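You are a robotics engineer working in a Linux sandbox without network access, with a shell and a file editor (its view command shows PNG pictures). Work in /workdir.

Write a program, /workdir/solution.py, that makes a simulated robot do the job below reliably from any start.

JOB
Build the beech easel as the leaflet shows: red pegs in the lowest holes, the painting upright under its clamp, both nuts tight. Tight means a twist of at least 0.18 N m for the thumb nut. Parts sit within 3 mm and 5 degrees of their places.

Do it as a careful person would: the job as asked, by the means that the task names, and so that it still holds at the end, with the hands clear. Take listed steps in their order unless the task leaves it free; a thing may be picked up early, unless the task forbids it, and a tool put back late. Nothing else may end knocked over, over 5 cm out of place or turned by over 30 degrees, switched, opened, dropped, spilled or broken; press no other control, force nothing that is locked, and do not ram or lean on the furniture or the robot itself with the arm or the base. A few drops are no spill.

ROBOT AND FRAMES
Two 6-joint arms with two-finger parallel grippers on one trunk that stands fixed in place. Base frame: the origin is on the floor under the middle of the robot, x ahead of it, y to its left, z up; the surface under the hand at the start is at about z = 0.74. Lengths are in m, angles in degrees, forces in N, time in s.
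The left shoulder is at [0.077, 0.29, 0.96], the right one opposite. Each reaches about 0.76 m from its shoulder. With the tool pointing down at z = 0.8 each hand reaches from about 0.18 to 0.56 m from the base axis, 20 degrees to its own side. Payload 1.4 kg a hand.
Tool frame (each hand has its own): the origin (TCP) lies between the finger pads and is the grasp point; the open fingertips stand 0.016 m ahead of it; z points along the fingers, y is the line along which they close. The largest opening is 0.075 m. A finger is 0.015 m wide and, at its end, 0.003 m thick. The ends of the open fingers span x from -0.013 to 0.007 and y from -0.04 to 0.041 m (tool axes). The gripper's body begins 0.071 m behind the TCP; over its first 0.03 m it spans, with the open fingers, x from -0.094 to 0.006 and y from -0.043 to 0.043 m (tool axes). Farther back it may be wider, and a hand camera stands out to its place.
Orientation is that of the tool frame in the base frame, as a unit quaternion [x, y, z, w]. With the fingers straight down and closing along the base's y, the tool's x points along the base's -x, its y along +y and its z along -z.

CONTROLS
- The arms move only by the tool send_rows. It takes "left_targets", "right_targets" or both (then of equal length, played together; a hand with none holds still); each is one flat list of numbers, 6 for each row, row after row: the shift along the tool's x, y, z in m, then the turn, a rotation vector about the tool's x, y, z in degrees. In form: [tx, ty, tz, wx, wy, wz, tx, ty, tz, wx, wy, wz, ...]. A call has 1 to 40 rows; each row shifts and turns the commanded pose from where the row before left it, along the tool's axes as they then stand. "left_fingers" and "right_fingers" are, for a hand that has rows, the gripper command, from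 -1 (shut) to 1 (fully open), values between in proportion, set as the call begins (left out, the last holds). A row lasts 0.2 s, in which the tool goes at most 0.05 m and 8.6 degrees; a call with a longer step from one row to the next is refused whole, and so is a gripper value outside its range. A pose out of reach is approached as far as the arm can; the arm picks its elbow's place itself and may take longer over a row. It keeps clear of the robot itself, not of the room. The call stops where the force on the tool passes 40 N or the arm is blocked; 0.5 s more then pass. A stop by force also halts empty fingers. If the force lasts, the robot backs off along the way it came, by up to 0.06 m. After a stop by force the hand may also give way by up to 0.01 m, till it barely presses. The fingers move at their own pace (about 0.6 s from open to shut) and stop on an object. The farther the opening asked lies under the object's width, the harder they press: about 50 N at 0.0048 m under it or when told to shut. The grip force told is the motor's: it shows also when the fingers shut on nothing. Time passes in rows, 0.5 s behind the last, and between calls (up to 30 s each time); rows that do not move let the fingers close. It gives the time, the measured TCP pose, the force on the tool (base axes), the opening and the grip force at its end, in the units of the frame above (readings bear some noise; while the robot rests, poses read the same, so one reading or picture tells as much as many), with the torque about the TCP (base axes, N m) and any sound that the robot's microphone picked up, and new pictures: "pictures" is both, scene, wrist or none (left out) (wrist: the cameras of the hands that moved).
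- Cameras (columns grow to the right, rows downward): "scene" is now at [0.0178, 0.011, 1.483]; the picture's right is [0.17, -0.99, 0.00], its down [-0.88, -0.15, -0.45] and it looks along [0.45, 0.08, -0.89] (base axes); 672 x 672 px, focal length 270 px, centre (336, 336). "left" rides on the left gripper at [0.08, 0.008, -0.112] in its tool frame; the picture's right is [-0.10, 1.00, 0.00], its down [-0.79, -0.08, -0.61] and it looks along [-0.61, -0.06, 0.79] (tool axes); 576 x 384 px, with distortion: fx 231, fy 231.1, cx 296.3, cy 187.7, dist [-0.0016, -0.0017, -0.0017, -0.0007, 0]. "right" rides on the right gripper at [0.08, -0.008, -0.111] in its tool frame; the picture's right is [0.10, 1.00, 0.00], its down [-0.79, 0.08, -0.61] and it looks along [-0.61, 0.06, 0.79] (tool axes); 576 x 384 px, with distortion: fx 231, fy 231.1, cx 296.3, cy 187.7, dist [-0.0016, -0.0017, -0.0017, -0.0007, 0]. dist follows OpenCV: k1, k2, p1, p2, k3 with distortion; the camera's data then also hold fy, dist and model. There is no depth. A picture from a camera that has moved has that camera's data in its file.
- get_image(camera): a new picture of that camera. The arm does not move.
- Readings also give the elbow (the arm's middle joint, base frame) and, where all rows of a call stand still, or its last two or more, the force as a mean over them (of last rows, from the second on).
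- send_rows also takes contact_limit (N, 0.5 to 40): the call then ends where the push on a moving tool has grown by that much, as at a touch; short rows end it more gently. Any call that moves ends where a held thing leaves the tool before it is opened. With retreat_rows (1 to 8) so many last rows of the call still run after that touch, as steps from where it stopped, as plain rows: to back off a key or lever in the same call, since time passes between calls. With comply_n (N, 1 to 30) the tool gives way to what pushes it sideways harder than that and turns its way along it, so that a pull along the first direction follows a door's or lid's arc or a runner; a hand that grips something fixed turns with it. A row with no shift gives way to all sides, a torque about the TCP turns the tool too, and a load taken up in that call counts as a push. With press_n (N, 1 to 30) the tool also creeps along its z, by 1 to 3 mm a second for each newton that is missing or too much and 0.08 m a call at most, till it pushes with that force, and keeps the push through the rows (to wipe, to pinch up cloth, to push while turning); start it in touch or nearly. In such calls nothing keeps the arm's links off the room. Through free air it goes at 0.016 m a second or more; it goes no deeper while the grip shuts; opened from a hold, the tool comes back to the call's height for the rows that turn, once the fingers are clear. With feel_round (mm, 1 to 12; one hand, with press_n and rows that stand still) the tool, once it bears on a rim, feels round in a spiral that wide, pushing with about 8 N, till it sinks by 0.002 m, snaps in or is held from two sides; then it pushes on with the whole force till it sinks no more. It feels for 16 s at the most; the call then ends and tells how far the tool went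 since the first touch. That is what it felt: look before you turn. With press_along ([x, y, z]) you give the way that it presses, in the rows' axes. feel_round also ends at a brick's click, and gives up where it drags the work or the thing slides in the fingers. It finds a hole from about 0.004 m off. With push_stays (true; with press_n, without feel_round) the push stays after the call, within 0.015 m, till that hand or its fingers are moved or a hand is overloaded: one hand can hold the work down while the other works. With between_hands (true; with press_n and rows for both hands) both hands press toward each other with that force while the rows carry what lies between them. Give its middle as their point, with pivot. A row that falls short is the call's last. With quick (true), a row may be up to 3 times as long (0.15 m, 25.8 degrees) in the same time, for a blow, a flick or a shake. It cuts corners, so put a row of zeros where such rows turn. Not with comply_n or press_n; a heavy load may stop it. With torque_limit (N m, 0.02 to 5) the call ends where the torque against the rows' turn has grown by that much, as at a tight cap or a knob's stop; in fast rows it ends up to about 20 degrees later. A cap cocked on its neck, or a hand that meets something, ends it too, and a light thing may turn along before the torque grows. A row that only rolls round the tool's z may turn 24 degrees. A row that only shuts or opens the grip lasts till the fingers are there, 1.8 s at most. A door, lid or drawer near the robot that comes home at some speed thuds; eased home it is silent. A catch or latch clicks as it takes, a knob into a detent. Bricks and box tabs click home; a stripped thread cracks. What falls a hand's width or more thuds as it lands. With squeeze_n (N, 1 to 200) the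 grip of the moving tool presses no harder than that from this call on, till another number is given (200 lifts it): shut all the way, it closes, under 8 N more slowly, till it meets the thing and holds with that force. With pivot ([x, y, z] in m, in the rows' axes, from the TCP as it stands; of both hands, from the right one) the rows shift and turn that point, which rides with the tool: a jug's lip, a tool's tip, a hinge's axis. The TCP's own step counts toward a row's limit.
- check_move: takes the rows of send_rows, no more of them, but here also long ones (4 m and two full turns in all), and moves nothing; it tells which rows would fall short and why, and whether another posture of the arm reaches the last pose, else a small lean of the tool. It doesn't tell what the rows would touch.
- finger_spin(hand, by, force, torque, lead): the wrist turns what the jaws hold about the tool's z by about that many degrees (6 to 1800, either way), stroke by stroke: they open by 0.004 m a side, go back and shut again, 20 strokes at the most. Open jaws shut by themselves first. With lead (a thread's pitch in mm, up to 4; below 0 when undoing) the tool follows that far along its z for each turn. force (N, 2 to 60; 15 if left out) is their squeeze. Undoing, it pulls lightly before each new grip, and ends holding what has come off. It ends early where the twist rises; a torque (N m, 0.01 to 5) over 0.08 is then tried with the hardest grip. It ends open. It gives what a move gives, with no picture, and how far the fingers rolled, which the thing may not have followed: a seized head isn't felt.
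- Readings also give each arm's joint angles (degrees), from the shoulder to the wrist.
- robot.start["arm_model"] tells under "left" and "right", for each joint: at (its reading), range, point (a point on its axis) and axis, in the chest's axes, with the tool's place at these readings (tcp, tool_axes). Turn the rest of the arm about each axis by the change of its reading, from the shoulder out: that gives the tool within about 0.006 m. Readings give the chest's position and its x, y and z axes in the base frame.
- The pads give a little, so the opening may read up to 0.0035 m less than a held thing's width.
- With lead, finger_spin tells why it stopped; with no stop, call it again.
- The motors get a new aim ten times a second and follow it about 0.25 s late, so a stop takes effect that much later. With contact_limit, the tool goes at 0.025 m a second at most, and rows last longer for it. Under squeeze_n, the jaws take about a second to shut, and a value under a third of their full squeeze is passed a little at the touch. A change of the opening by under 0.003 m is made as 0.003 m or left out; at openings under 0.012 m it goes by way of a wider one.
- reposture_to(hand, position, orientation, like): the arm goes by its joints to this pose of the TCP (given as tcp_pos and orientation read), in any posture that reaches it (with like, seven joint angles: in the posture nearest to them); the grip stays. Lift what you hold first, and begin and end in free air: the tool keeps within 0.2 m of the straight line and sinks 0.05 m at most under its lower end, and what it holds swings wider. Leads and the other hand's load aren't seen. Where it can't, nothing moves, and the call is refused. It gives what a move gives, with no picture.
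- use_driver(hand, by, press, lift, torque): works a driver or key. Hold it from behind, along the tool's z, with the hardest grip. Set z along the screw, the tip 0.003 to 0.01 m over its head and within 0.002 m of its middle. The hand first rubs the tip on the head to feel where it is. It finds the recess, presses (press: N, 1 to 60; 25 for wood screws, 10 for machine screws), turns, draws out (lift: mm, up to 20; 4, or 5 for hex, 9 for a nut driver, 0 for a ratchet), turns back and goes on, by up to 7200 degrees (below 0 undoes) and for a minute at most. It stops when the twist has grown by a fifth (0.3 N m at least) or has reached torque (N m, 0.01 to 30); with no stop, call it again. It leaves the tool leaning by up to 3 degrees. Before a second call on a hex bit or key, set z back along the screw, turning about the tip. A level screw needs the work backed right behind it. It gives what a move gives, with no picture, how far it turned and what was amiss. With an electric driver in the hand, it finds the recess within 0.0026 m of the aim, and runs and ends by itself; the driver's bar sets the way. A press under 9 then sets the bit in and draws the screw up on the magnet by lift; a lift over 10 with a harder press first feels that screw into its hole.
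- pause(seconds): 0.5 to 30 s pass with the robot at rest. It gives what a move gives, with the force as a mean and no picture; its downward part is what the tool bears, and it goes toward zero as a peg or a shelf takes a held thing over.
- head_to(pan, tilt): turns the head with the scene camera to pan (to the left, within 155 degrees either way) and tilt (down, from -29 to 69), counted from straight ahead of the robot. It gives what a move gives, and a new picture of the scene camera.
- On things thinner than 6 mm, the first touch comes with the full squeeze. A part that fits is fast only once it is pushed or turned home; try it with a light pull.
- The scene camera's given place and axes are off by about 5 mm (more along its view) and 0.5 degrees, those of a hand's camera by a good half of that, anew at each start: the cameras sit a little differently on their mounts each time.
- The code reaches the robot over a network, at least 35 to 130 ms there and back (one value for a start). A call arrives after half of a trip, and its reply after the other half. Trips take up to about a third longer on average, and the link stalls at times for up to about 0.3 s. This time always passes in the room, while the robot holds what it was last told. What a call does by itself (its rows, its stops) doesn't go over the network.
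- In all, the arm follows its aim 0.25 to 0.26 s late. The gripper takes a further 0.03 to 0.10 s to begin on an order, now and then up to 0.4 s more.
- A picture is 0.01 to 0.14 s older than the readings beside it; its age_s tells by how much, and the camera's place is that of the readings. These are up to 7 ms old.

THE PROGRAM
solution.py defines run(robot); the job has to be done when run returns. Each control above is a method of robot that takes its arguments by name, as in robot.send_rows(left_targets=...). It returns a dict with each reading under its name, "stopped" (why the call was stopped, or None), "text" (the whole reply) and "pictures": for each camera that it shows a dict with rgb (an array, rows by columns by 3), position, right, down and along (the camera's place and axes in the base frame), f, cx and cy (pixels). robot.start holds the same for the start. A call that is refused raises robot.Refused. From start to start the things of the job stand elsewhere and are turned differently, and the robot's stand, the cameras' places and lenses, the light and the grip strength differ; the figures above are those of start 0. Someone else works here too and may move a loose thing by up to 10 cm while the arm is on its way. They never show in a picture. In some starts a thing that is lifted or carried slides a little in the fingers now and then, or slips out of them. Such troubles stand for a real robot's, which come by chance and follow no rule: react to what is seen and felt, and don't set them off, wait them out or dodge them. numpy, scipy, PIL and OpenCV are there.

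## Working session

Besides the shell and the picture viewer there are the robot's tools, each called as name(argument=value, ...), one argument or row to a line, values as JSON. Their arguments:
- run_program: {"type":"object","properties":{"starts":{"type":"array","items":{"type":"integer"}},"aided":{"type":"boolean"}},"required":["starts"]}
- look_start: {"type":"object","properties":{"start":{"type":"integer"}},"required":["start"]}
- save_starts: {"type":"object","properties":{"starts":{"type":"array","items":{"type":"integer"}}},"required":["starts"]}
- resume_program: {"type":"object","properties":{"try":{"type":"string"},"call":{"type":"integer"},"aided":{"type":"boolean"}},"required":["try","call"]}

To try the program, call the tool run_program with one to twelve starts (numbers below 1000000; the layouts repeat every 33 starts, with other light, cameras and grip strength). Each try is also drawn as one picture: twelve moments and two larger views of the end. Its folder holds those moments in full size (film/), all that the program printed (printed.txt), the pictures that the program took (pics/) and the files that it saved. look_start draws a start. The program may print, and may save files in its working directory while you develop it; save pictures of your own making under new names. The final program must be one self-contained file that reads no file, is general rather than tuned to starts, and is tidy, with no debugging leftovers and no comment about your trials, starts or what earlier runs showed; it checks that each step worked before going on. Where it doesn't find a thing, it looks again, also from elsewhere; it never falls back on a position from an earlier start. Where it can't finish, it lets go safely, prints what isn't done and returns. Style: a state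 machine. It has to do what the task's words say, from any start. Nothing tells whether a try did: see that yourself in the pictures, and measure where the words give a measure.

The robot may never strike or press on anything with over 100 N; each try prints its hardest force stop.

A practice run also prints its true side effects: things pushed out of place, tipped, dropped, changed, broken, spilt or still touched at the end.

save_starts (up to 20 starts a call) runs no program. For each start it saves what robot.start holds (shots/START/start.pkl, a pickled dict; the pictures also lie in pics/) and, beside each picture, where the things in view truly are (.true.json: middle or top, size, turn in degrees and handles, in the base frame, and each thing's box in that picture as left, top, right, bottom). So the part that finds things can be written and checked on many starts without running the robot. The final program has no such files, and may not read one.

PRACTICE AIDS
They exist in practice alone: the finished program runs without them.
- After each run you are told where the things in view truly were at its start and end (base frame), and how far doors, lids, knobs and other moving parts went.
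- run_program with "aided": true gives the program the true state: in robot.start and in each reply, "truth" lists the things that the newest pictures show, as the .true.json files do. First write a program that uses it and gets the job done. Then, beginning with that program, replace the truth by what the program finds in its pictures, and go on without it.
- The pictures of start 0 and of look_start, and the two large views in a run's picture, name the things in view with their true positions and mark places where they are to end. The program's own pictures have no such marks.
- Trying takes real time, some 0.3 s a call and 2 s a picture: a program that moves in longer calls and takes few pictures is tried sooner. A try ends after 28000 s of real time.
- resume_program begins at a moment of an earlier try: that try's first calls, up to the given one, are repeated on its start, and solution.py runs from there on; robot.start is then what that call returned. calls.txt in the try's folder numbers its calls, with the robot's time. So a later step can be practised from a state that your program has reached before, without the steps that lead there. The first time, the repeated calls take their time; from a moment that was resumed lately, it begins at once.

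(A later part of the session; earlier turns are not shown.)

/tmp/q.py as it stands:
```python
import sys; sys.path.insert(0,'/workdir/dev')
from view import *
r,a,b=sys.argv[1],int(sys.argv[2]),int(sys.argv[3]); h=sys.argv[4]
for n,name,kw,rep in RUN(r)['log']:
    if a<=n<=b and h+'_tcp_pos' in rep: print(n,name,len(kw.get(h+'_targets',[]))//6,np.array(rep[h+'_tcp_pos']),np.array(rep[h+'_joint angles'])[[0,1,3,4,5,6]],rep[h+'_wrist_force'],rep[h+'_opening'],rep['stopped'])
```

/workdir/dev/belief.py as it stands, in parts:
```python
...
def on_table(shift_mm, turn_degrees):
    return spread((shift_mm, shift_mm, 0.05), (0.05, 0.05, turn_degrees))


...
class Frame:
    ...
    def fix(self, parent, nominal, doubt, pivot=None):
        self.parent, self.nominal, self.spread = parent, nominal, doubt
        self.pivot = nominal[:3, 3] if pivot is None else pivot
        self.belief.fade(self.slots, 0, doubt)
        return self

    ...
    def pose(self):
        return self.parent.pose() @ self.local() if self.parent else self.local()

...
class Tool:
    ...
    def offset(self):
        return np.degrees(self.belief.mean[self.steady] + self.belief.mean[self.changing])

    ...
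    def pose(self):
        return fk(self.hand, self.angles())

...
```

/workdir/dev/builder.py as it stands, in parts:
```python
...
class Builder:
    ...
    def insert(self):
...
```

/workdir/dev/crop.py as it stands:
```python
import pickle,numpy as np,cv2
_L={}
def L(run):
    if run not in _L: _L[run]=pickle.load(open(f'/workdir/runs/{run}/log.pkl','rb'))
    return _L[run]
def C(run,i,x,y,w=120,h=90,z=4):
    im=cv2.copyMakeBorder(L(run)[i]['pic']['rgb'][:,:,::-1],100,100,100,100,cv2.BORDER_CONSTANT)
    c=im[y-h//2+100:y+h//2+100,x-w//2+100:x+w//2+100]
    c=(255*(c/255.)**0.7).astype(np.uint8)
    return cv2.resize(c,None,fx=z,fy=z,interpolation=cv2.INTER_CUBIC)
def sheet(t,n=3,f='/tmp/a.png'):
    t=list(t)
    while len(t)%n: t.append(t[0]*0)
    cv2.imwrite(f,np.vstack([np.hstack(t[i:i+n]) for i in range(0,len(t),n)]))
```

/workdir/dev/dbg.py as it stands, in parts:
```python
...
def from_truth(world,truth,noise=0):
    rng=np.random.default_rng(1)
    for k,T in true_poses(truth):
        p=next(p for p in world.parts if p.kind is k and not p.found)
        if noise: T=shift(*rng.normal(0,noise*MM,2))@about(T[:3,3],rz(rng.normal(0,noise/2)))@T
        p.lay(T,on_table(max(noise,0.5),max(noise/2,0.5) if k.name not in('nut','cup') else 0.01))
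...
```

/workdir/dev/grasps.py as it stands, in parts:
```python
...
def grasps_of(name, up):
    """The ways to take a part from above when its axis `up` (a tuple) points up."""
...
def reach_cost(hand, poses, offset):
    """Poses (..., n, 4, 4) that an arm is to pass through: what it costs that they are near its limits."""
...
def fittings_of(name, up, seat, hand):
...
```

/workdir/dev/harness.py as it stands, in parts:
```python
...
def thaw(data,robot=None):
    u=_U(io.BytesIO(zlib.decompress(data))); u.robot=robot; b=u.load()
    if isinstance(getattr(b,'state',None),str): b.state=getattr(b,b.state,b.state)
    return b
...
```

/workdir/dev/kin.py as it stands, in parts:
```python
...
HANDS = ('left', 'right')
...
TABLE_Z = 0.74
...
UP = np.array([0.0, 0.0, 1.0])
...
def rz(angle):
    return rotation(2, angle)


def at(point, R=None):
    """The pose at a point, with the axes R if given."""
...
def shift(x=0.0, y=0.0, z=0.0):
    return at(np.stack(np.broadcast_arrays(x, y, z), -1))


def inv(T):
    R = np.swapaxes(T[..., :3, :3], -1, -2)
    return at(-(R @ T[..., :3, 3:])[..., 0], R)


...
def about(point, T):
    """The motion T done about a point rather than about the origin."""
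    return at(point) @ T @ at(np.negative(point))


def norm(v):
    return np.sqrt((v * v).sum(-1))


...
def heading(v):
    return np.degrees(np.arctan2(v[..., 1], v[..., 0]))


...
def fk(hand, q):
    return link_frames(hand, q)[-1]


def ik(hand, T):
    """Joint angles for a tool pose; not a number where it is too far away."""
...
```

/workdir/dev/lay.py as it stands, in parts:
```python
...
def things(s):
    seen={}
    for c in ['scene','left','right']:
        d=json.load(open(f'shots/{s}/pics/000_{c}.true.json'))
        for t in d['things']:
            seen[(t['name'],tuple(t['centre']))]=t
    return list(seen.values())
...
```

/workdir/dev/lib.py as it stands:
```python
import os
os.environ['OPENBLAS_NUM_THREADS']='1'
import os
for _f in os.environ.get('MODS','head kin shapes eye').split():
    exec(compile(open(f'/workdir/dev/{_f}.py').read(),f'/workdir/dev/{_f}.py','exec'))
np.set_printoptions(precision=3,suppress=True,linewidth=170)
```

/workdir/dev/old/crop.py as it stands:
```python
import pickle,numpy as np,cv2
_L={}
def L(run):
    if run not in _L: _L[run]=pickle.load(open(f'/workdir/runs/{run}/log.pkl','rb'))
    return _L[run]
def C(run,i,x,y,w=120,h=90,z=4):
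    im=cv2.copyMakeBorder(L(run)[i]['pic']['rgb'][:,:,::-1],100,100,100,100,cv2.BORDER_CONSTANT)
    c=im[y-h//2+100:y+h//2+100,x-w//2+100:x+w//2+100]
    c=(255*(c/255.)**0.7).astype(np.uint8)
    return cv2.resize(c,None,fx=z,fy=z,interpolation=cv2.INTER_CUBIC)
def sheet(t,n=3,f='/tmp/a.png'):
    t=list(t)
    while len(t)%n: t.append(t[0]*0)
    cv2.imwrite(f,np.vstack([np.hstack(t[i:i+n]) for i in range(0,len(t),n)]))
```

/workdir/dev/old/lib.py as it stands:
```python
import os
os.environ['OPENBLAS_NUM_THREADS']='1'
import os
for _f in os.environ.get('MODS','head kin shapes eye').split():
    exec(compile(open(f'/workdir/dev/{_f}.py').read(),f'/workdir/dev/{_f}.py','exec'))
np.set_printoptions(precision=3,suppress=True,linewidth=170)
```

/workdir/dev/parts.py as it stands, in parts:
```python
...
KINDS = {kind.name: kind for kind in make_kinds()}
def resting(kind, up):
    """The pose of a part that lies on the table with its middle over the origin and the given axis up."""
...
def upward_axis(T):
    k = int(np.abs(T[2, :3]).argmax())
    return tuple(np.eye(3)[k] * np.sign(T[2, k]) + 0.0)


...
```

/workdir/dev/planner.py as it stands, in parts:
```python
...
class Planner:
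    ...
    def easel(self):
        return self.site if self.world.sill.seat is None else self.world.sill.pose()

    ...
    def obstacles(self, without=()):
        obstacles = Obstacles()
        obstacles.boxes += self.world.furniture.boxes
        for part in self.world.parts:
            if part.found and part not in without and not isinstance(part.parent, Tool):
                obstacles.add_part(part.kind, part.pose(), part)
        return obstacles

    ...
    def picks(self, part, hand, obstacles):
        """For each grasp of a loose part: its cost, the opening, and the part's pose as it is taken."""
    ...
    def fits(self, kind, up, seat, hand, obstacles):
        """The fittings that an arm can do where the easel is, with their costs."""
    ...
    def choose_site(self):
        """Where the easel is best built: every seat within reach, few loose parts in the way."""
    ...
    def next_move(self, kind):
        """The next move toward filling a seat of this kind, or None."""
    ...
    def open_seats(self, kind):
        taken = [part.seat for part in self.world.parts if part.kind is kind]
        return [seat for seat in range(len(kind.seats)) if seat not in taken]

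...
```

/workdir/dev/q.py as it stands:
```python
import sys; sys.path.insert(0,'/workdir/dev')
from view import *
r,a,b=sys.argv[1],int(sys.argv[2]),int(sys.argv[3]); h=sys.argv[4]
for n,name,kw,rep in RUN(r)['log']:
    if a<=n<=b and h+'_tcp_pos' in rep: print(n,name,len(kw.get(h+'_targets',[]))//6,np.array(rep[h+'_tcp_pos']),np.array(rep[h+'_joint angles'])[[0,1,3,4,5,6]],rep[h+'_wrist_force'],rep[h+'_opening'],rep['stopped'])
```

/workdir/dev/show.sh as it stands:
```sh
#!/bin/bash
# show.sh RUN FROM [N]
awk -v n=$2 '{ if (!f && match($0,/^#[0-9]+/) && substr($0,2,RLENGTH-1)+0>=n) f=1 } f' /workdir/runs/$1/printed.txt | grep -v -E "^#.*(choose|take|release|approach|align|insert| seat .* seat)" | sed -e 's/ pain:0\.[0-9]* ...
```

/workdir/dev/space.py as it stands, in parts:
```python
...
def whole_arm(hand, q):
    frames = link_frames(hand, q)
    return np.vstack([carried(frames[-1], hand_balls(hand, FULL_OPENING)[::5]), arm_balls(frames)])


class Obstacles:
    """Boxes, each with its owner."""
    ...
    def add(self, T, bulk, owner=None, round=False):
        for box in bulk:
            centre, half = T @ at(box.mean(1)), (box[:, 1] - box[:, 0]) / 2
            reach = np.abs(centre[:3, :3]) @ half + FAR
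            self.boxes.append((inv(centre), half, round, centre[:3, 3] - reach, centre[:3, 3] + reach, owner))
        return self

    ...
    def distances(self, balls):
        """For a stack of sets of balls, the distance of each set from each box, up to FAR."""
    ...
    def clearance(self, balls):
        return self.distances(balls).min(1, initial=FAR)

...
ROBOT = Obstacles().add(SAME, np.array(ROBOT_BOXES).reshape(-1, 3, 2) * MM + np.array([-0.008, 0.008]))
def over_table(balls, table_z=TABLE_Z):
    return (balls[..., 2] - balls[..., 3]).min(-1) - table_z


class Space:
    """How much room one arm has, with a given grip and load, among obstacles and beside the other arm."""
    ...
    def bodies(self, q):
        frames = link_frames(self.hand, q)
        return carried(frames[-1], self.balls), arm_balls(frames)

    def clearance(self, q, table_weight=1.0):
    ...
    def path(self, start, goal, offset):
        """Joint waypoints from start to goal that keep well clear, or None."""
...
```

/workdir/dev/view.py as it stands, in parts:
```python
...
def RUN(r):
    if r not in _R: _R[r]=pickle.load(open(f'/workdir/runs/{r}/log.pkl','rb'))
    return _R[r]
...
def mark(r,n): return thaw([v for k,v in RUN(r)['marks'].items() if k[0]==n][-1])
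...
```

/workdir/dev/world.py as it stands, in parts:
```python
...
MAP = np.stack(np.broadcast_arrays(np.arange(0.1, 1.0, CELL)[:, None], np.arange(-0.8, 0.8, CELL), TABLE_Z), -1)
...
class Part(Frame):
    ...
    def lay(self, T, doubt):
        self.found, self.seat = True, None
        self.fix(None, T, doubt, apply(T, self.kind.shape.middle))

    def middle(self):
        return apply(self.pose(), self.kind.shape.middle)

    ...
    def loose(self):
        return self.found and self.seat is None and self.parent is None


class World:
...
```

```bash
cd /workdir/dev; cat > /tmp/t.py <<'E'
import sys; sys.path.insert(0,'/workdir/dev')
from view import *
for run,n,name in (('038_start3',337,'peg'),('038_start1',200,'dipper rail')):
    b=thaw([v for k,v in RUN(run)['marks'].items() if k==(n,'choose')][0]); w=b.world; P=b.planner
    E=P.easel(); print('easel',E[:3,3],heading(E[:3,1]),'site',P.site[:3,3],heading(P.site[:3,1]))
    print({h:P.offset(h) for h in HANDS})
    for p in w.parts: print('  ',p.kind.name,p.seat,p.middle(),heading(p.pose()[:3,0]).round(),upward_axis(p.pose()))
    kind=KINDS[name]
    for part in [p for p in w.parts if p.kind is kind]:
        up=upward_axis(part.pose())
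        for hand in HANDS:
            pick=P.picks(part,hand,P.obstacles())[0]
            for seat in P.open_seats(kind):
                f,c=P.fits(kind,up,seat,hand,P.obstacles([part])); f,c0=P.fits(kind,up,seat,hand,Obstacles())
                print(hand,seat,'picks',np.isfinite(pick).sum(),pick.min(),'fittings',len(c),'fits',np.isfinite(c).sum(),c.min(initial=99),'free',np.isfinite(c0).sum(),'both',(c+pick[f.grasp]).min(initial=99))
E
python3 /tmp/t.py
```

```text
easel [ 0.27  -0.138  0.74 ] 178.74659999494045 site [ 0.259 -0.14   0.74 ] 180.0
{'left': array([ 0.207, -0.932,  1.431, -1.852,  3.038, -0.377]), 'right': array([ 0.059, -0.195,  0.575, -3.545, -2.656, -4.462])}
   sill 0 [ 0.27  -0.138  0.754] 89.0 (np.float64(0.0), np.float64(0.0), np.float64(1.0))
   foot 1 [ 0.324 -0.083  0.754] 89.0 (np.float64(0.0), np.float64(0.0), np.float64(1.0))
   foot 0 [ 0.322 -0.196  0.754] 88.0 (np.float64(0.0), np.float64(0.0), np.float64(1.0))
   dipper rail 0 [ 0.415 -0.141  0.773] 89.0 (np.float64(0.0), np.float64(0.0), np.float64(1.0))
   upright 0 [ 0.305 -0.196  0.868] -91.0 (np.float64(0.0), np.float64(0.0), np.float64(1.0))
   upright 1 [ 0.308 -0.08   0.868] -91.0 (np.float64(0.0), np.float64(0.0), np.float64(1.0))
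   peg None [0.345 0.121 0.748] -100.0 (np.float64(0.0), np.float64(0.0), np.float64(1.0))
   peg None [0.237 0.216 0.748] -83.0 (np.float64(0.0), np.float64(0.0), np.float64(1.0))
   ledge None [ 0.278 -0.384  0.751] 101.0 (np.float64(0.0), np.float64(0.0), np.float64(1.0))
   painting None [0.439 0.42  0.79 ] -24.0 (np.float64(0.0), np.float64(0.0), np.float64(1.0))
   clamp None [ 0.443 -0.33   0.751] -92.0 (np.float64(0.0), np.float64(0.0), np.float64(1.0))
   head rail None [0.588 0.51  0.746] 163.0 (np.float64(0.0), np.float64(0.0), np.float64(1.0))
   nut None [ 0.352 -0.355  0.749] -0.0 (np.float64(0.0), np.float64(0.0), np.float64(1.0))
   nut None [0.277 0.118 0.749] -0.0 (np.float64(0.0), np.float64(0.0), np.float64(1.0))
   cup None [ 0.334 -0.283  0.757] -0.0 (np.float64(0.0), np.float64(0.0), np.float64(1.0))
left 0 picks 22 0.0027024798655765456 fittings 12 fits 0 99.0 free 0 both 99.0
left 1 picks 22 0.0027024798655765456 fittings 12 fits 2 2.2408259039403187 free 6 both 99.0
right 0 picks 25 0.04755223089658761 fittings 12 fits 0 99.0 free 6 both 99.0
right 1 picks 25 0.04755223089658761 fittings 12 fits 0 99.0 free 0 both 99.0
left 0 picks 6 0.0 fittings 12 fits 0 99.0 free 0 both 99.0
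left 1 picks 6 0.0 fittings 12 fits 2 2.2408259039403187 free 6 both 99.0
right 0 picks 0 inf fittings 12 fits 0 99.0 free 6 both 99.0
right 1 picks 0 inf fittings 12 fits 0 99.0 free 0 both 99.0
easel [ 0.282 -0.152  0.74 ] 168.56327248373677 site [ 0.274 -0.154  0.74 ] 170.0
{'left': array([ 2.329, -3.052,  4.468, -5.422,  1.551,  2.266]), 'right': array([-1.265,  0.68 , -0.627,  2.485,  0.983,  1.093])}
   sill 0 [ 0.282 -0.152  0.754] 79.0 (np.float64(0.0), np.float64(0.0), np.float64(1.0))
   foot 1 [ 0.345 -0.108  0.754] 78.0 (np.float64(0.0), np.float64(0.0), np.float64(1.0))
   foot 0 [ 0.323 -0.217  0.754] 79.0 (np.float64(0.0), np.float64(0.0), np.float64(1.0))
   dipper rail None [ 0.424 -0.008  0.754] -21.0 (np.float64(0.0), np.float64(0.0), np.float64(-1.0))
   upright None [0.414 0.245 0.752] -91.0 (np.float64(0.0), np.float64(-1.0), np.float64(0.0))
   upright None [0.378 0.28  0.752] 89.0 (np.float64(0.0), np.float64(-1.0), np.float64(0.0))
   peg None [0.279 0.142 0.748] -91.0 (np.float64(0.0), np.float64(0.0), np.float64(1.0))
   peg None [0.193 0.215 0.748] 115.0 (np.float64(0.0), np.float64(0.0), np.float64(1.0))
   ledge None [ 0.517 -0.207  0.751] 80.0 (np.float64(0.0), np.float64(0.0), np.float64(1.0))
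   painting None [0.483 0.444 0.79 ] -14.0 (np.float64(0.0), np.float64(0.0), np.float64(1.0))
   clamp None [ 0.415 -0.38   0.751] 59.0 (np.float64(0.0), np.float64(0.0), np.float64(1.0))
   head rail None [0.461 0.385 0.746] 3.0 (np.float64(0.0), np.float64(0.0), np.float64(1.0))
   nut None [ 0.25  -0.387  0.75 ] -0.0 (np.float64(0.0), np.float64(0.0), np.float64(1.0))
   nut None [0.303 0.083 0.749] 0.0 (np.float64(0.0), np.float64(0.0), np.float64(1.0))
   cup None [ 0.291 -0.331  0.757] 0.0 (np.float64(0.0), np.float64(0.0), np.float64(1.0))
left 0 picks 14 0.0 fittings 0 fits 0 99.0 free 0 both 99.0
right 0 picks 25 0.0 fittings 0 fits 0 99.0 free 0 both 99.0
```

```bash
cd /workdir/dev; ./show.sh 038_start5 131 70; python3 q.py 038_start5 215 226 right; ./show.sh 038_start3 134 50
```

```text
  look#132 dipp:0.85 err [ 0.1 -0.3  0.1] sill [ 2. -1.  0.]
  look#133 dipp:0.85 err [ 0.1 -0.3  0.1] sill [ 2. -1. -0.]
  settle 1.0 [-0.9  0.3 -0.4 -0.  -0.1  0.1]
  look#136 dipp:0.82 err [ 0.2 -1.  -0.3] sill [ 2. -1. -0.]
#136 370s offer dipper rail right seat 0
  look#137 dipp:0.74 head:0.37 err [-0.2 -1.  -0.1] sill [ 2. -1. -0.]
#137 377s look_on dipper rail right seat 0
  eye2#139 dipp:0.55 cup:0.34 err [ 0.6 -0.9 -0. ] sill [ 1. -0. -0.]
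  look#141 dipp:0.78 err [ 0.2 -0.3  0.8] sill [ 1. -0. -0.]
  eye2#142 dipp:0.59 cup:0.33 err [ 0.3 -0.4  0.7] sill [ 1. -0. -0.]
   #143 r0 -4 -6 33 / -0 -12 -0  at -3.6 -5.8 32.9 / -0.1 -12 0.1  F 1 -1 -1
   #144 r0 -4 -6 27.1 / -0 -12 -0  at -3.8 -5.9 27 / -1.1 -12 0.3  F 0 0 -1
   #145 r0 3 -6 27.1 / -0 -12 -0  at 2.9 -6 27.1 / -1.3 -12.3 -0.1  F -0 -1 -1
   #147 r0 5 -6 18 / -0 -8 -0  at 1.9 -6.2 23.6 / -0.1 -7.7 -0.3  F -0 -1 5
  look#148 dipp:0.78 err [ 1.8 -1.   0. ] sill [ 1. -2. -0.]
  eye2#149 dipp:0.74 cup:0.38 err [ 1.5 -1.  -0.1] sill [ 1. -1. -0.]
   #149 r0 SEEN h=37.6  at 0.4 -6.8 24.2 / -0.2 -7.7 -0.6  F -0 -1 3
  look#151 dipp:0.77 err [ 0.9 -1.  -0.1] sill [ 1. -1. -0.]
  eye2#152 dipp:0.75 cup:0.36 err [ 0.9 -1.  -0.1] sill [ 1. -1. -0.]
   #154 r0 0 -6 17 / -0 -8 -0  at 1.2 -7.4 24 / -2.3 -8.4 0.3  F 1 1 6
   #156 r0 -5 -6 17 / -0 -7 -0  at 0.3 -7.8 23.9 / -3.7 -8.4 0.1  F -0 1 6
   #157 r0 -5 -6 16 / -0 -1 -0  at -0.5 -8.5 23 / -0.1 -1.8 0.1  F 1 -0 5
   #160 r0 7 -6 15 / 0 0 0  at 1.8 -8 22.8 / -3.3 -0.7 -0.3  F -1 1 5
   #161 r0 6 -6 13 / 0 4 0  at -0.7 -8.1 23.9 / -0.2 5.9 -0.2  F -0 -0 7
   #162 r0 0 -6 14 / 0 4 0  at -1.1 -8.2 23.3 / -1.5 5.3 -0.3  F 0 -1 8
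  look#163 dipp:0.81 err [1.5 0.1 0.1] sill [ 2. -2. -0.]
  eye2#164 dipp:0.75 cup:0.35 err [1.3 0.1 0.2] sill [ 2. -2. -0.]
   #164 r0 SEEN h=24.7  at 0.3 -8.1 24.6 / -1.5 -0 -0.5  F -0 1 4
  look#166 dipp:0.79 err [ 1.3 -0.6  0.6] sill [ 2. -2. -0.]
  eye2#167 dipp:0.75 cup:0.34 err [ 1.6 -0.7  0.6] sill [ 2. -2. -0.]
   #169 r0 0 -6 17 / -0 -8 -0  at 0.9 -8.5 24.3 / -2.8 -8.6 0.1  F -0 0 6
   #171 r0 -5 -6 17 / -0 -7 -0  at -0.3 -9.2 24.3 / -2.6 -8.1 0.1  F -0 3 7
   #172 r0 -5 -6 16 / -0 -1 -0  at -0.2 -9.5 23.3 / -0.2 -1.6 -0.1  F 2 -1 6
   #175 r0 7 -6 15 / 0 0 0  at 1.7 -8.5 23 / -0.4 1.4 -0  F -0 -1 4
   #176 r0 6 -6 13 / 0 4 0  at 0.6 -8.9 22.7 / -3.5 3.6 -0.2  F 1 1 7
   #177 r0 0 -6 14 / 0 4 0  at -1.2 -9.3 23 / -0.6 4.5 -0.1  F -1 1 5
  look#178 dipp:0.74 err [0.5 0.1 1.2] sill [ 2. -2. -0.]
  eye2#179 dipp:0.75 cup:0.35 err [ 0.6 -0.   1.1] sill [ 2. -2. -0.]
   #179 r0 SEEN h=24.7  at 0.6 -9.2 24.7 / -0.8 0 -0.5  F -0 -0 4
  look#181 dipp:0.77 err [1.4 0.3 1. ] sill [ 2. -2. -0.]
  eye2#182 dipp:0.73 cup:0.35 err [1.5 0.3 0.9] sill [ 2. -2. -0.]
   #184 r0 0 -6 17 / -0 -8 -0  at 1 -9.4 24.6 / -3 -8.6 -0.3  F 0 1 6
   #186 r0 -5 -6 17 / -0 -7 -0  at -0.7 -9.9 24.5 / -4.2 -8.4 0.4  F 0 1 7
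   #187 r0 -5 -6 16 / -0 -1 -0  at -1.1 -10.1 24.1 / -0.9 -1 0.2  F 2 1 4
   #190 r0 7 -6 15 / 0 0 0  at 2.1 -8.8 24.3 / -0.3 0.7 -0.3  F -0 -1 4
   #191 r0 6 -6 13 / 0 4 0  at -0.4 -9.5 25 / -4.3 3.7 -0.4  F -0 1 6
   #192 r0 0 -6 14 / 0 4 0  at -0.5 -9.7 25.4 / -0.7 4.4 -0.2  F -0 -0 5
  look#193 dipp:0.74 err [ 0.5 -0.6  1. ] sill [ 1. -1. -0.]
  eye2#194 dipp:0.68 cup:0.33 err [ 0.6 -0.6  0.7] sill [ 1. -1. -0.]
   #194 r0 SEEN h=24.7  at 0.5 -9.8 24.7 / -0.3 0 -0.3  F -0 -0 5
  look#196 dipp:0.75 err [ 0.5 -1.1  0.7] sill [ 1. -1. -0.]
  eye2#197 dipp:0.78 cup:0.37 err [ 0.6 -1.1  0.5] sill [ 1. -1. -0.]
   #199 r0 0 -6 17 / -0 -8 -0  at 1.3 -9.7 24.7 / -3.6 -8.2 0.4  F -0 1 6
   #201 r0 -5 -6 17 / -0 -7 -0  at -0.7 -10.4 24.5 / -2.1 -8 -0.2  F -1 2 6
   #202 r0 -5 -6 16 / -0 -1 -0  at -1.2 -10.3 24.8 / -0.9 -1.4 0.1  F 1 -1 5
   #205 r0 7 -6 15 / 0 0 0  at 2.7 -8.7 24.8 / -0.4 0.6 -0.4  F -1 0 5
   #206 r0 6 -6 13 / 0 4 0  at 1 -9 21.7 / -2.2 4.5 -0.2  F -0 1 3
   #207 r0 0 -6 14 / 0 4 0  at -0.1 -9.6 19.5 / 0.6 0.5 0.4  F 0 1 2
  look#208 dipp:0.74 err [ 0.2 -1.   1.4] sill [ 1. -1. -0.]
  eye2#209 dipp:0.59 cup:0.36 err [ 0.5 -1.1  0.4] sill [ 1. -1. -0.]
   #209 r0 SEEN h=25.9  at 2 -10 17.9 / 0.2 -4.6 0.7  F -0 -0 2
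  look#211 dipp:0.73 err [ 0.3 -0.3  0.2] sill [ 1. -0. -0.]
  eye2#212 dipp:0.76 cup:0.37 err [ 1.  -0.7  0.2] sill [ 1. -1. -0.]
   #214 r0 0 -6 17 / -0 -8 -0  at -0.4 -9.7 19.1 / 0.5 -9.7 -0.2  F 1 1 1
   #216 r0 -5 -6 17 / -0 -7 -0  at -1.8 -9.3 18.5 / -0.2 -8.7 0.2  F 0 1 1
   #217 r0 -5 -6 16 / -0 -1 -0  at -3.6 -8.6 17.4 / 0.2 -1.7 -0  F 0 -1 1
   #220 r0 7 -6 15 / 0 0 0  at 3.7 -7 16.7 / 0 -2.4 0.2  F -0 0 -0
   #221 r0 6 -6 13 / 0 4 0  at 2.9 -4.2 15.2 / 0.5 4.5 -0.2  F 0 0 0
   #222 r0 0 -6 14 / 0 4 0  at 1.7 -4.4 14.5 / 1.3 3.9 0.3  F -0 0 2
  look#223 dipp:0.74 err [0.6 0.  0.7] sill [ 1. -1. -0.]
215 send_rows 8 [ 0.386 -0.161  0.791] [ 30.3  33.9 106.   40.1  91.6 -63.7] [-1.3, -0.1, 0.0] 0.0153 None
216 send_rows 6 [ 0.386 -0.162  0.792] [ 29.4  33.8 105.7  40.9  90.  -64.9] [-1.4, 0.0, 0.9] 0.0153 None
217 send_rows 10 [ 0.385 -0.161  0.789] [ 32.2  37.8 101.4  45.   95.9 -61.7] [0.9, 0.3, 1.3] 0.0159 None
218 send_rows 6 [ 0.385 -0.158  0.789] [ 32.4  37.8 101.4  44.9  95.5 -61.4] [0.5, -1.0, 0.2] 0.0159 None
219 send_rows 6 [ 0.384 -0.155  0.789] [ 32.9  37.8 101.4  44.7  95.4 -61.4] [-0.7, -0.3, 0.0] 0.0159 None
220 send_rows 6 [ 0.383 -0.154  0.789] [ 33.1  37.8 101.4  44.7  95.3 -61.1] [-0.4, -0.1, -0.2] 0.0159 None
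221 send_rows 9 [ 0.38  -0.152  0.785] [ 35.8  42.3  96.6  49.5 100.7 -57.4] [-0.5, 0.1, 0.1] 0.0159 None
222 send_rows 6 [ 0.381 -0.153  0.785] [ 35.2  42.3  96.6  49.7  99.8 -58.5] [-0.4, -0.3, 1.5] 0.0159 None
223 send_rows 2 [ 0.381 -0.153  0.785] [ 35.3  42.3  96.6  49.8  99.8 -58.5] [-0.5, 0.3, -0.4] 0.0153 None
  look#136 dipp:0.83 err [2.6 3.5 0.1] sill [5. 7. 0.]
  look#137 dipp:0.84 err [2.6 3.4 0.1] sill [5. 7. 0.]
  settle 2.1 1.3 [ 0.1  0.9 -0.8  0.   0.3  0. ]
  look#141 dipp:0.76 err [ 2.4  2.9 -0.5] sill [5. 7. 0.]
#141 381s offer dipper rail left seat 0
  look#142 dipp:0.66 err [ 1.5 -0.  -0.3] sill [5. 7. 0.]
#142 388s look_on dipper rail left seat 0
  eye2#143 dipp:0.74 upri:0.32 cup:0.26 err [ 2.3 -0.   0.6] sill [5. 6. 0.]
  look#145 dipp:0.68 err [ 1.8  0.3 -0.2] sill [5. 6. 0.]
  eye2#146 dipp:0.67 upri:0.33 cup:0.26 err [2.1 0.2 0. ] sill [5. 6. 0.]
   #148 r1 4 -6 33 / 0 12 0  at 5.4 -4 31.4 / 0.2 11.6 -0  F 1 1 -1
   #151 r1 4 -6 27.1 / 0 12 0  at 5.3 -5.2 27.3 / -0.6 11.8 0  F -1 -0 -0
   #154 r1 -3 -6 27.1 / 0 12 0  at -1.7 -7.3 27.9 / -3 11.4 -0.1  F -1 -1 -1
   #156 r1 -5 -6 18 / 0 8 0  at -6 -7.5 23.8 / -0.7 8.7 -0.2  F 0 -1 3
  look#157 dipp:0.66 err [ 3.2 -1.5  0.9] sill [5. 6. 0.]
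  eye2#158 dipp:0.68 upri:0.32 cup:0.26 err [ 3.1 -1.4  0.8] sill [5. 6. 0.]
   #158 r1 SEEN h=37.1  at -2 -8.9 22.6 / -0.7 8.4 0.1  F -0 -2 2
  look#160 dipp:0.66 err [ 3.5 -1.6  0.7] sill [5. 6. 0.]
  eye2#161 dipp:0.72 upri:0.31 cup:0.26 err [ 3.8 -1.7  0.3] sill [5. 6. 0.]
   #163 r1 0 -6 17 / 0 8 0  at -1.4 -9.6 22.2 / -1.2 8.6 -0.1  F -0 1 4
   #165 r1 5 -6 17 / 0 7 0  at -0.2 -10.4 22.3 / -1.5 8.6 -0.1  F -0 -2 2
   #166 r1 5 -6 16 / 0 1 0  at -0.5 -8.8 21.3 / -0.7 2.5 0.2  F 0 0 -1
   #169 r1 -7 -6 15 / 0 0 0  at -1.9 -7.6 18 / -2 3.6 0.5  F 1 1 1
   #170 r1 -6 -6 13 / -0 -4 -0  at -4.6 -8.9 20.7 / -0.3 -4 0.1  F -3 -3 3
   #171 r1 0 -6 14 / -0 -4 -0  at -3.9 -9.5 20.7 / -0.5 -3.8 0.2  F -4 -4 3
  look#172 dipp:0.72 err [ 1.6 -0.7 -0.5] sill [6. 6. 0.]
  eye2#173 dipp:0.68 upri:0.28 head:0.40 cup:0.25 err [ 2.6 -0.8  0.1] sill [5. 6. 0.]
   #173 r1 SEEN h=25.4  at -0.9 -7.5 17.7 / -0.5 4.5 0.3  F -3 -4 3
  look#175 dipp:0.75 err [ 3.2 -1.3  0.3] sill [5. 5. 0.]
  eye2#176 dipp:0.68 upri:0.29 cup:0.25 err [ 3.2 -1.3  0.5] sill [5. 5. 0.]
   #178 r1 0 -6 17 / 0 8 0  at 0.2 -6.9 18.3 / -0.3 7.9 -0.1  F -2 -1 -1
   #180 r1 5 -6 17 / 0 7 0  at 2.6 -6.3 18.2 / -0.4 7.2 -0.2  F -0 -1 -1
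   #181 r1 5 -6 16 / 0 1 0  at 1.3 -7.2 18.4 / -0.1 2.1 -0.2  F 4 2 -0
   #184 r1 -7 -6 15 / 0 0 0  at -0.9 -6.5 18.6 / -1.5 1.5 0.2  F -2 -1 2
Trouble: the left arm cannot reach there.
#184 470s recover dipper rail left seat 0
  look#188 dipp:0.81 err [ 2.5 -1.8 -1.2] sill [5. 3. 0.]
  look#190 upri:0.91 err [ 8.8  6.3 -0.2] sill [5. 3. 0.]
  look#191 upri:0.93 err [ 8.8  6.3 -0.2] sill [5. 3. 0.]
  settle 1.4 [-0.2  1.1 -0.7  0.2 -0.1 -0. ]
  look#194 upri:0.94 err [9.  5.6 0.4] sill [5. 3. 0.]
#194 500s lay upright left seat None
  look#195 upri:0.90 err [ 3.2 -0.8  0.1] sill [5. 3. 0.]
  look#199 upri:0.89 err [ 3.8 -0.5 -0.1] sill [5. 3. 0.]
  look#201 upri:0.73 err [ 3.3  0.  -0.1] sill [6. 4. 0.]
  look#202 upri:0.76 err [ 3.6  0.  -0.1] sill [6. 4. 0.]
  settle 2.3 1.3 1.3 0.9 [-0.6 -0.  -0.7 -0.1  0.  -0. ]
  look#208 upri:0.89 err [ 3.4  0.6 -0.1] sill [6. 4. 0.]
#208 546s offer upright right seat 0
  look#209 upri:0.75 err [-0.2 -1.4  0.8] sill [6. 4. 0.]
```

```bash
cd /workdir/dev; cat > /tmp/t.py <<'E'
import sys; sys.path.insert(0,'/workdir/dev')
from view import *
run,n,name='038_start3',337,'peg'
b=thaw([v for k,v in RUN(run)['marks'].items() if k==(n,'choose')][0]); w=b.world; P=b.planner
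kind=KINDS[name]; up=(0.,0.,1.); G=grasps_of(name,up)
print(len(G.cost))
for hand in HANDS:
  for seat in (0,1):
    f,c0=P.fits(kind,up,seat,hand,Obstacles())
    ways=P.easel()@f.poses
    for k in range(len(c0)):
        q=ik(hand,ways[k]); s=''
        if np.isfinite(c0[k]):
            sp=Space(hand,0.025,P.obstacles()); H,A=sp.bodies(q)
            for nm,balls in(('hand',H),('arm',A)):
                d=sp.obstacles.distances(balls).min(0); i=d.argmin()
                s+=' %s %s %.1f'%(nm,getattr(getattr(sp.obstacles.boxes[i][-1],'kind',None),'name','furn'),d[i]*1000)
        if seat==(hand=='left'): print(hand,seat,f.grasp[k],f.spin[k],'z',f.poses[k,2,:3,2].round(2),'x',f.poses[k,2,:3,0].round(2),'c %.1f %.1f'%(f.cost[k],c0[k]),q[2].round(),s)
for kind in KINDS.values():
    print(kind.name,len(grasps_of(kind.name,upward_axis(kind.rest)).cost),[len(fittings_of(kind.name,upward_axis(kind.rest),s,h).cost) for s in range(len(kind.seats)) for h in HANDS])
E
python3 /tmp/t.py; python3 q.py 038_start5 223 226 right; tail -12 ../runs/038_start5/printed.txt | cut -c1-200
```

```text
72
left 1 18 0 z [ 0.    0.77 -0.64] x [ 0.   -0.64 -0.77] c 4.5 inf [  46.   nan   nan   nan   57. -148.] 
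left 1 54 0 z [ 0.    0.77 -0.64] x [ 0.   -0.64 -0.77] c 4.3 inf [  45.   nan   nan   nan   58. -148.] 
left 1 46 1 z [-0.71  0.   -0.71] x [0. 1. 0.] c 1.2 1.2 [ 39.  42. 108.  -1.  56.  48.]  hand upright 4.0 arm furn 50.0
left 1 47 1 z [-0.7   0.09 -0.7 ] x [0.06 1.   0.06] c 1.2 1.2 [ 38.  45. 102.   7.  52.  44.]  hand dipper rail 3.8 arm furn 50.0
left 1 48 1 z [-0.7   0.17 -0.7 ] x [0.12 0.98 0.12] c 1.2 1.2 [37. 48. 95. 16. 48. 40.]  hand dipper rail 2.5 arm furn 50.0
left 1 49 1 z [-0.68  0.26 -0.68] x [0.18 0.97 0.18] c 1.3 1.3 [37. 52. 87. 25. 45. 36.]  hand dipper rail 1.0 arm furn 50.0
left 1 50 1 z [-0.66  0.34 -0.66] x [0.24 0.94 0.24] c 1.5 1.5 [36. 57. 78. 36. 42. 31.]  hand dipper rail -0.6 arm furn 50.0
left 1 51 1 z [-0.64  0.42 -0.64] x [0.3  0.91 0.3 ] c 1.7 2.0 [36. 63. 68. 47. 40. 25.]  hand dipper rail -2.4 arm furn 50.0
left 1 52 1 z [-0.61  0.5  -0.61] x [0.35 0.87 0.35] c 2.1 inf [36. 70. 55. 60. 38. 19.] 
left 1 54 1 z [-0.45  0.77 -0.45] x [-0.54 -0.64 -0.54] c 4.6 inf [ 36.  76.  43.  99.  36. 172.] 
left 1 55 1 z [-0.5   0.71 -0.5 ] x [-0.5  -0.71 -0.5 ] c 4.2 inf [ 37.  67.  60.  84.  35. 180.] 
left 1 56 1 z [-0.54  0.64 -0.54] x [-0.45 -0.77 -0.45] c 4.1 inf [  37.   59.   72.   69.   35. -172.] 
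right 0 18 0 z [ 0.    0.77 -0.64] x [ 0.   -0.64 -0.77] c 4.5 inf [  15.   52.   83.   93.   77. -169.] 
right 0 54 0 z [ 0.    0.77 -0.64] x [ 0.   -0.64 -0.77] c 4.3 inf [  15.   53.   82.   94.   77. -169.] 
right 0 46 7 z [ 0.71  0.   -0.71] x [0. 1. 0.] c 1.2 1.2 [ -4.  31. 123.  28.  45.  -4.]  hand dipper rail -1.3 arm furn 50.0
right 0 47 7 z [ 0.7   0.09 -0.7 ] x [-0.06  1.    0.06] c 1.2 1.2 [ -3.  35. 117.  37.  46.  -8.]  hand dipper rail -2.7 arm furn 50.0
right 0 48 7 z [ 0.7   0.17 -0.7 ] x [-0.12  0.98  0.12] c 1.2 1.2 [ -3.  40. 111.  45.  46. -12.]  hand dipper rail -4.0 arm furn 50.0
right 0 49 7 z [ 0.68  0.26 -0.68] x [-0.18  0.97  0.18] c 1.3 1.3 [ -2.  44. 104.  53.  47. -15.]  hand dipper rail -5.0 arm furn 50.0
right 0 50 7 z [ 0.66  0.34 -0.66] x [-0.24  0.94  0.24] c 1.5 1.5 [ -1.  48.  98.  61.  48. -18.]  hand dipper rail -5.9 arm furn 50.0
right 0 51 7 z [ 0.64  0.42 -0.64] x [-0.3   0.91  0.3 ] c 1.7 1.8 [  0.  53.  92.  68.  50. -21.]  hand dipper rail -6.5 arm furn 50.0
right 0 52 7 z [ 0.61  0.5  -0.61] x [-0.35  0.87  0.35] c 2.1 inf [  1.  58.  85.  75.  51. -24.] 
right 0 54 7 z [ 0.45  0.77 -0.45] x [ 0.54 -0.64 -0.54] c 4.6 inf [ -1.  59.  86.  95.  62. 143.] 
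right 0 55 7 z [ 0.5   0.71 -0.5 ] x [ 0.5  -0.71 -0.5 ] c 4.2 inf [ -2.  54.  92.  89.  60. 145.] 
right 0 56 7 z [ 0.54  0.64 -0.54] x [ 0.45 -0.77 -0.45] c 4.1 inf [ -2.  50.  98.  83.  58. 146.] 
sill 520 [1040, 1040]
foot 501 [375, 375, 375, 375]
dipper rail 160 [68, 68]
upright 702 [749, 749, 749, 749]
peg 72 [12, 12, 12, 12]
ledge 658 [6, 6]
painting 638 [10, 10]
clamp 550 [273, 273]
head rail 608 [1204, 1204]
nut 19 [216, 216, 216, 216]
cup 21 [103, 103]
223 send_rows 2 [ 0.381 -0.153  0.785] [ 35.3  42.3  96.6  49.8  99.8 -58.5] [-0.5, 0.3, -0.4] 0.0153 None
  eye2#224 dipp:0.52 cup:0.36 err [ 0.8 -0.1  0.4] sill [ 1. -1. -0.]
   #224 r0 SEEN h=12.6  at 0.4 -5.7 12.5 / 1.1 -0.1 0.1  F 0 0 -0
#224 550s align dipper rail right seat 0
  REFUSED reposture_to it found no way there; nothing moved
Trouble: reposture_to was refused: it found no way there; nothing moved.
#225 550s recover dipper rail right seat 0
  REFUSED reposture_to it found no way there; nothing moved
Trouble: reposture_to was refused: it found no way there; nothing moved.
#226 550s recover dipper rail right seat 0
  REFUSED reposture_to it found no way there; nothing moved
Trouble: reposture_to was refused: it found no way there; nothing moved.
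VERDICT foot 1,0,0 | foot 1,0,0 | dipp 3,-6,13
```

```bash
cd /workdir/dev; cat > /tmp/t.py <<'E'
import sys; sys.path.insert(0,'/workdir/dev')
from view import *
for n in (209,224):
    b=mark('038_start5',n); w=b.world
    for true in (0,):
        q={h:w.tools[h].readings for h in HANDS}
        A={h:whole_arm(h,q[h]) for h in HANDS}
        d=norm(A['left'][:,None,:3]-A['right'][:,:3])-A['left'][:,None,3]-A['right'][:,3]
        i,j=np.unravel_index(d.argmin(),d.shape); print(n,'arms',d.min(),A['left'][i],A['right'][j],i,j,len(A['left']))
        for h in HANDS:
            print(h,q[h],fk(h,q[h])[:3,3],fk(h,q[h])[:3,2],'robot',ROBOT.clearance(A[h][None]),'table',over_table(A[h]))
E
python3 /tmp/t.py; grep -n "reposture" ../runs/038_start5/calls.txt | tail -5 | cut -c1-300
```

```text
209 arms 0.019628131555543132 [ 0.343 -0.051  0.857  0.   ] [ 0.343 -0.072  0.85   0.002] 41 36 112
left [ 31.024  43.308 140.13  -71.061  50.19   70.009] [ 0.334 -0.026  0.823] [ 0.279 -0.915 -0.292] robot [0.025] table 0.04007081950040092
right [ 31.598  36.808 102.004  43.987  93.287 -62.701] [ 0.386 -0.156  0.79 ] [-0.011 -0.074 -0.997] robot [0.05] table 0.032987710442476836
224 arms 0.012570807113850481 [ 0.343 -0.051  0.857  0.   ] [ 0.355 -0.068  0.842  0.013] 41 84 112
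left [ 31.026  43.31  140.119 -71.059  50.194  70.011] [ 0.334 -0.026  0.823] [ 0.279 -0.915 -0.292] robot [0.025] table 0.04008350965444951
right [ 35.285  42.282  96.564  49.76   99.786 -58.522] [ 0.381 -0.153  0.785] [-0.022 -0.224 -0.974] robot [0.05] table 0.026592345593179467
150:150 408.0 s reposture_to
165:165 437.1 s reposture_to
180:180 465.8 s reposture_to
195:195 495.8 s reposture_to
210:210 525.2 s reposture_to
```

```bash
cd /workdir/dev; cat > t_plan.py <<'E'
import os; os.environ['MODS']='head kin shapes parts eye belief space world grasps routes planner dbg'
from lib import *
import time,sys,lay,pickle
os.chdir('/workdir')
TAB=pickle.load(open('dev/tables.pkl','rb'))
def setup(s):
    st=pickle.load(open(f'shots/{s}/start.pkl','rb'))
    w=World(st); truth=lay.things(s); from_truth(w,truth)
    x0,x1,y0,y1=TAB[s]
    w.table=np.min([MAP[...,0]-x0,x0+0.68-MAP[...,0],MAP[...,1]-y0,y1-MAP[...,1]],0)
    lf=[t for t in truth if t['name']=='leaflet']
    c,yaw=(lf[0]['centre'],lf[0]['yaw']) if lf else ([max(x0+0.55,0.72),-0.06,0],-90)
    w.furniture.add(shift(c[0],c[1],TABLE_Z)@rz(yaw),np.array([[[-0.21,0.21],[-0.097,0.097],[0,0.09]],[[-0.21,0.21],[-0.045,0.097],[0.09,0.18]],[[-0.21,0.21],[0.007,0.097],[0.18,0.265]]]),'leaflet')
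    for p in w.parts:
        if not p.found: p.lay(shift(0.3,-0.55)@resting(p.kind,upward_axis(p.kind.rest)),on_table(1,1))
    return w
def dry(s,seed=None):
    w=setup(s); P=Planner(w); t=time.time(); rng=np.random.default_rng(seed)
    ok=P.choose_site(); ts=time.time()-t
    if not ok: print(s,'NO SITE'); return
    if seed is not None:
        for h in HANDS: w.belief.mean[w.tools[h].steady]=rng.normal(0,1,6)*np.radians([1.2,1.5,2,3,2,2])
    log=[]; T0=time.time()
    for kind in KINDS.values():
        n=0
        while P.open_seats(kind):
            t=time.time(); m=P.next_move(kind); dt=time.time()-t; n+=1
            if m is None or n>12:
                p=next(p for p in w.parts if p.kind is kind and p.loose()); seat=P.open_seats(kind)[0]
                log.append('FAIL %s%s'%(kind.name,p.middle()[:2].round(2)))
                p.fix(None,P.site@kind.seats[seat],on_table(1,1)); p.seat=seat; continue
            if m.seat is None: m.part.lay(m.target,on_table(1,1)); m.part.moves+=1; log.append('(%s%s)'%(m.part.kind.name[:2],m.hand[0].upper()))
            else:
                m.part.fix(None,P.easel()@m.target,on_table(1,1)); m.part.seat=m.seat; log.append('%s%s%.0f'%(kind.name[:2],m.hand[0].upper(),m.cost))
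                if kind.name=='sill': w.sill.fix(None,P.site,on_table(1,1))
                if kind.name=='foot' and seed is not None:
                    D=about(w.sill.middle(),rz(rng.normal(0,1.5)))@shift(*rng.normal(0,0.005,2))
                    for p in w.parts:
                        if p.seat is not None: p.fix(None,D@p.pose(),on_table(1,1))
            if dt>8: log[-1]+='[%.0fs]'%dt
    print(s,'site',P.site[:2,3].round(2),heading(P.site[:3,1]).round(),'%.0f+%.0fs'%(ts,time.time()-T0),len(log),' '.join(log),flush=True)
if __name__=='__main__':
    for s in sys.argv[1:]: dry(*map(int,s.split(':')))
E
cat > /tmp/t.py <<'E'
import sys; sys.path.insert(0,'/workdir/dev')
from t_plan import *
for s in range(33):
    w=setup(s); P=Planner(w); out=[]
    for p in w.parts:
        c=min(P.picks(p,h,P.obstacles())[0].min() for h in HANDS)
        if c>2:
            c0=min(P.picks(p,h,Obstacles())[0].min() for h in HANDS)
            out.append('%s %s yaw %.0f c %.1f free %.1f'%(p.kind.name,p.middle()[:2].round(2),heading(p.pose()[:3,0]),c,c0))
    if out: print(s,TAB[s][0].round(2),'; '.join(out))
E
python3 /tmp/t.py
```

```text
1 0.18 peg [0.21 0.23] yaw -68 c inf free 0.0
2 0.34 sill [ 0.67 -0.09] yaw 103 c inf free inf
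8 0.19 clamp [ 0.58 -0.39] yaw -98 c 3.4 free 3.4
16 0.19 peg [0.23 0.09] yaw -79 c inf free 0.0; nut [ 0.19 -0.08] yaw 108 c inf free 0.8
17 0.29 foot [ 0.67 -0.05] yaw -176 c inf free inf
19 0.29 sill [ 0.68 -0.16] yaw 88 c inf free inf; clamp [ 0.7  -0.42] yaw -93 c inf free inf
20 0.19 peg [0.22 0.14] yaw -76 c inf free 0.0
21 0.23 foot [ 0.63 -0.14] yaw 174 c inf free inf
32 0.23 painting [0.66 0.33] yaw -62 c inf free inf
```

```bash
cd /workdir/dev; cat > /tmp/t.py <<'E'
import sys; sys.path.insert(0,'/workdir/dev')
from t_plan import *
for s,name in ((2,'sill'),(17,'foot'),(19,'sill'),(19,'clamp'),(21,'foot'),(32,'painting'),(8,'clamp')):
    w=setup(s); P=Planner(w)
    p=max((p for p in w.parts if p.kind.name==name),key=lambda p:p.middle()[0]); T=p.pose(); G=grasps_of(name,upward_axis(T))
    grip=T@G.poses; out=[]
    for mode,angles in (('yaw',(10,20,30,40)),('roll',(8,16,24,32))):
        for a in angles:
            best=np.inf
            for sg in (1,-1):
                c=at(grip[:,:3,3])
                if mode=='yaw': D=c@rz(sg*a)@inv(c)
                else:
                    ax=np.cross(grip[:,:3,1],UP); D=c@at(np.zeros((len(ax),3)),Rotation.from_rotvec(ax*np.radians(sg*a)).as_matrix())@inv(c)
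                for h in HANDS: best=min(best,(reach_cost(h,P.ways(D@T,G),0)).min())
            out.append('%s%d:%.1f'%(mode[0],a,best))
    print(s,name,' '.join(out))
for s in (1,16,20):
    w=setup(s); P=Planner(w)
    print(s,[(p.kind.name[:4],p.middle()[:2].round(3)) for p in w.parts if p.middle()[0]<0.3])
E
python3 /tmp/t.py
```

```text
2 sill y10:inf y20:1.1 y30:0.3 y40:0.1 r8:inf r16:0.5 r24:0.0 r32:0.0
17 foot y10:inf y20:inf y30:3.3 y40:0.7 r8:inf r16:inf r24:0.8 r32:0.0
19 sill y10:inf y20:inf y30:inf y40:0.4 r8:inf r16:inf r24:1.5 r32:0.0
19 clamp y10:inf y20:inf y30:inf y40:inf r8:inf r16:inf r24:inf r32:0.8
21 foot y10:0.5 y20:0.0 y30:0.0 y40:0.0 r8:0.6 r16:0.0 r24:0.0 r32:0.0
32 painting y10:0.4 y20:0.0 y30:0.0 y40:0.0 r8:0.7 r16:0.0 r24:0.0 r32:0.0
8 clamp y10:0.1 y20:0.0 y30:0.0 y40:0.0 r8:0.0 r16:0.0 r24:0.0 r32:0.0
1 [('dipp', array([0.191, 0.054])), ('peg', array([0.278, 0.145])), ('peg', array([0.212, 0.226])), ('nut', array([ 0.259, -0.381])), ('cup', array([ 0.293, -0.179]))]
16 [('foot', array([ 0.288, -0.007])), ('peg', array([0.229, 0.093])), ('peg', array([0.214, 0.151])), ('nut', array([ 0.188, -0.077]))]
20 [('peg', array([0.262, 0.08 ])), ('peg', array([0.224, 0.137])), ('nut', array([ 0.267, -0.274])), ('cup', array([ 0.285, -0.417]))]
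```

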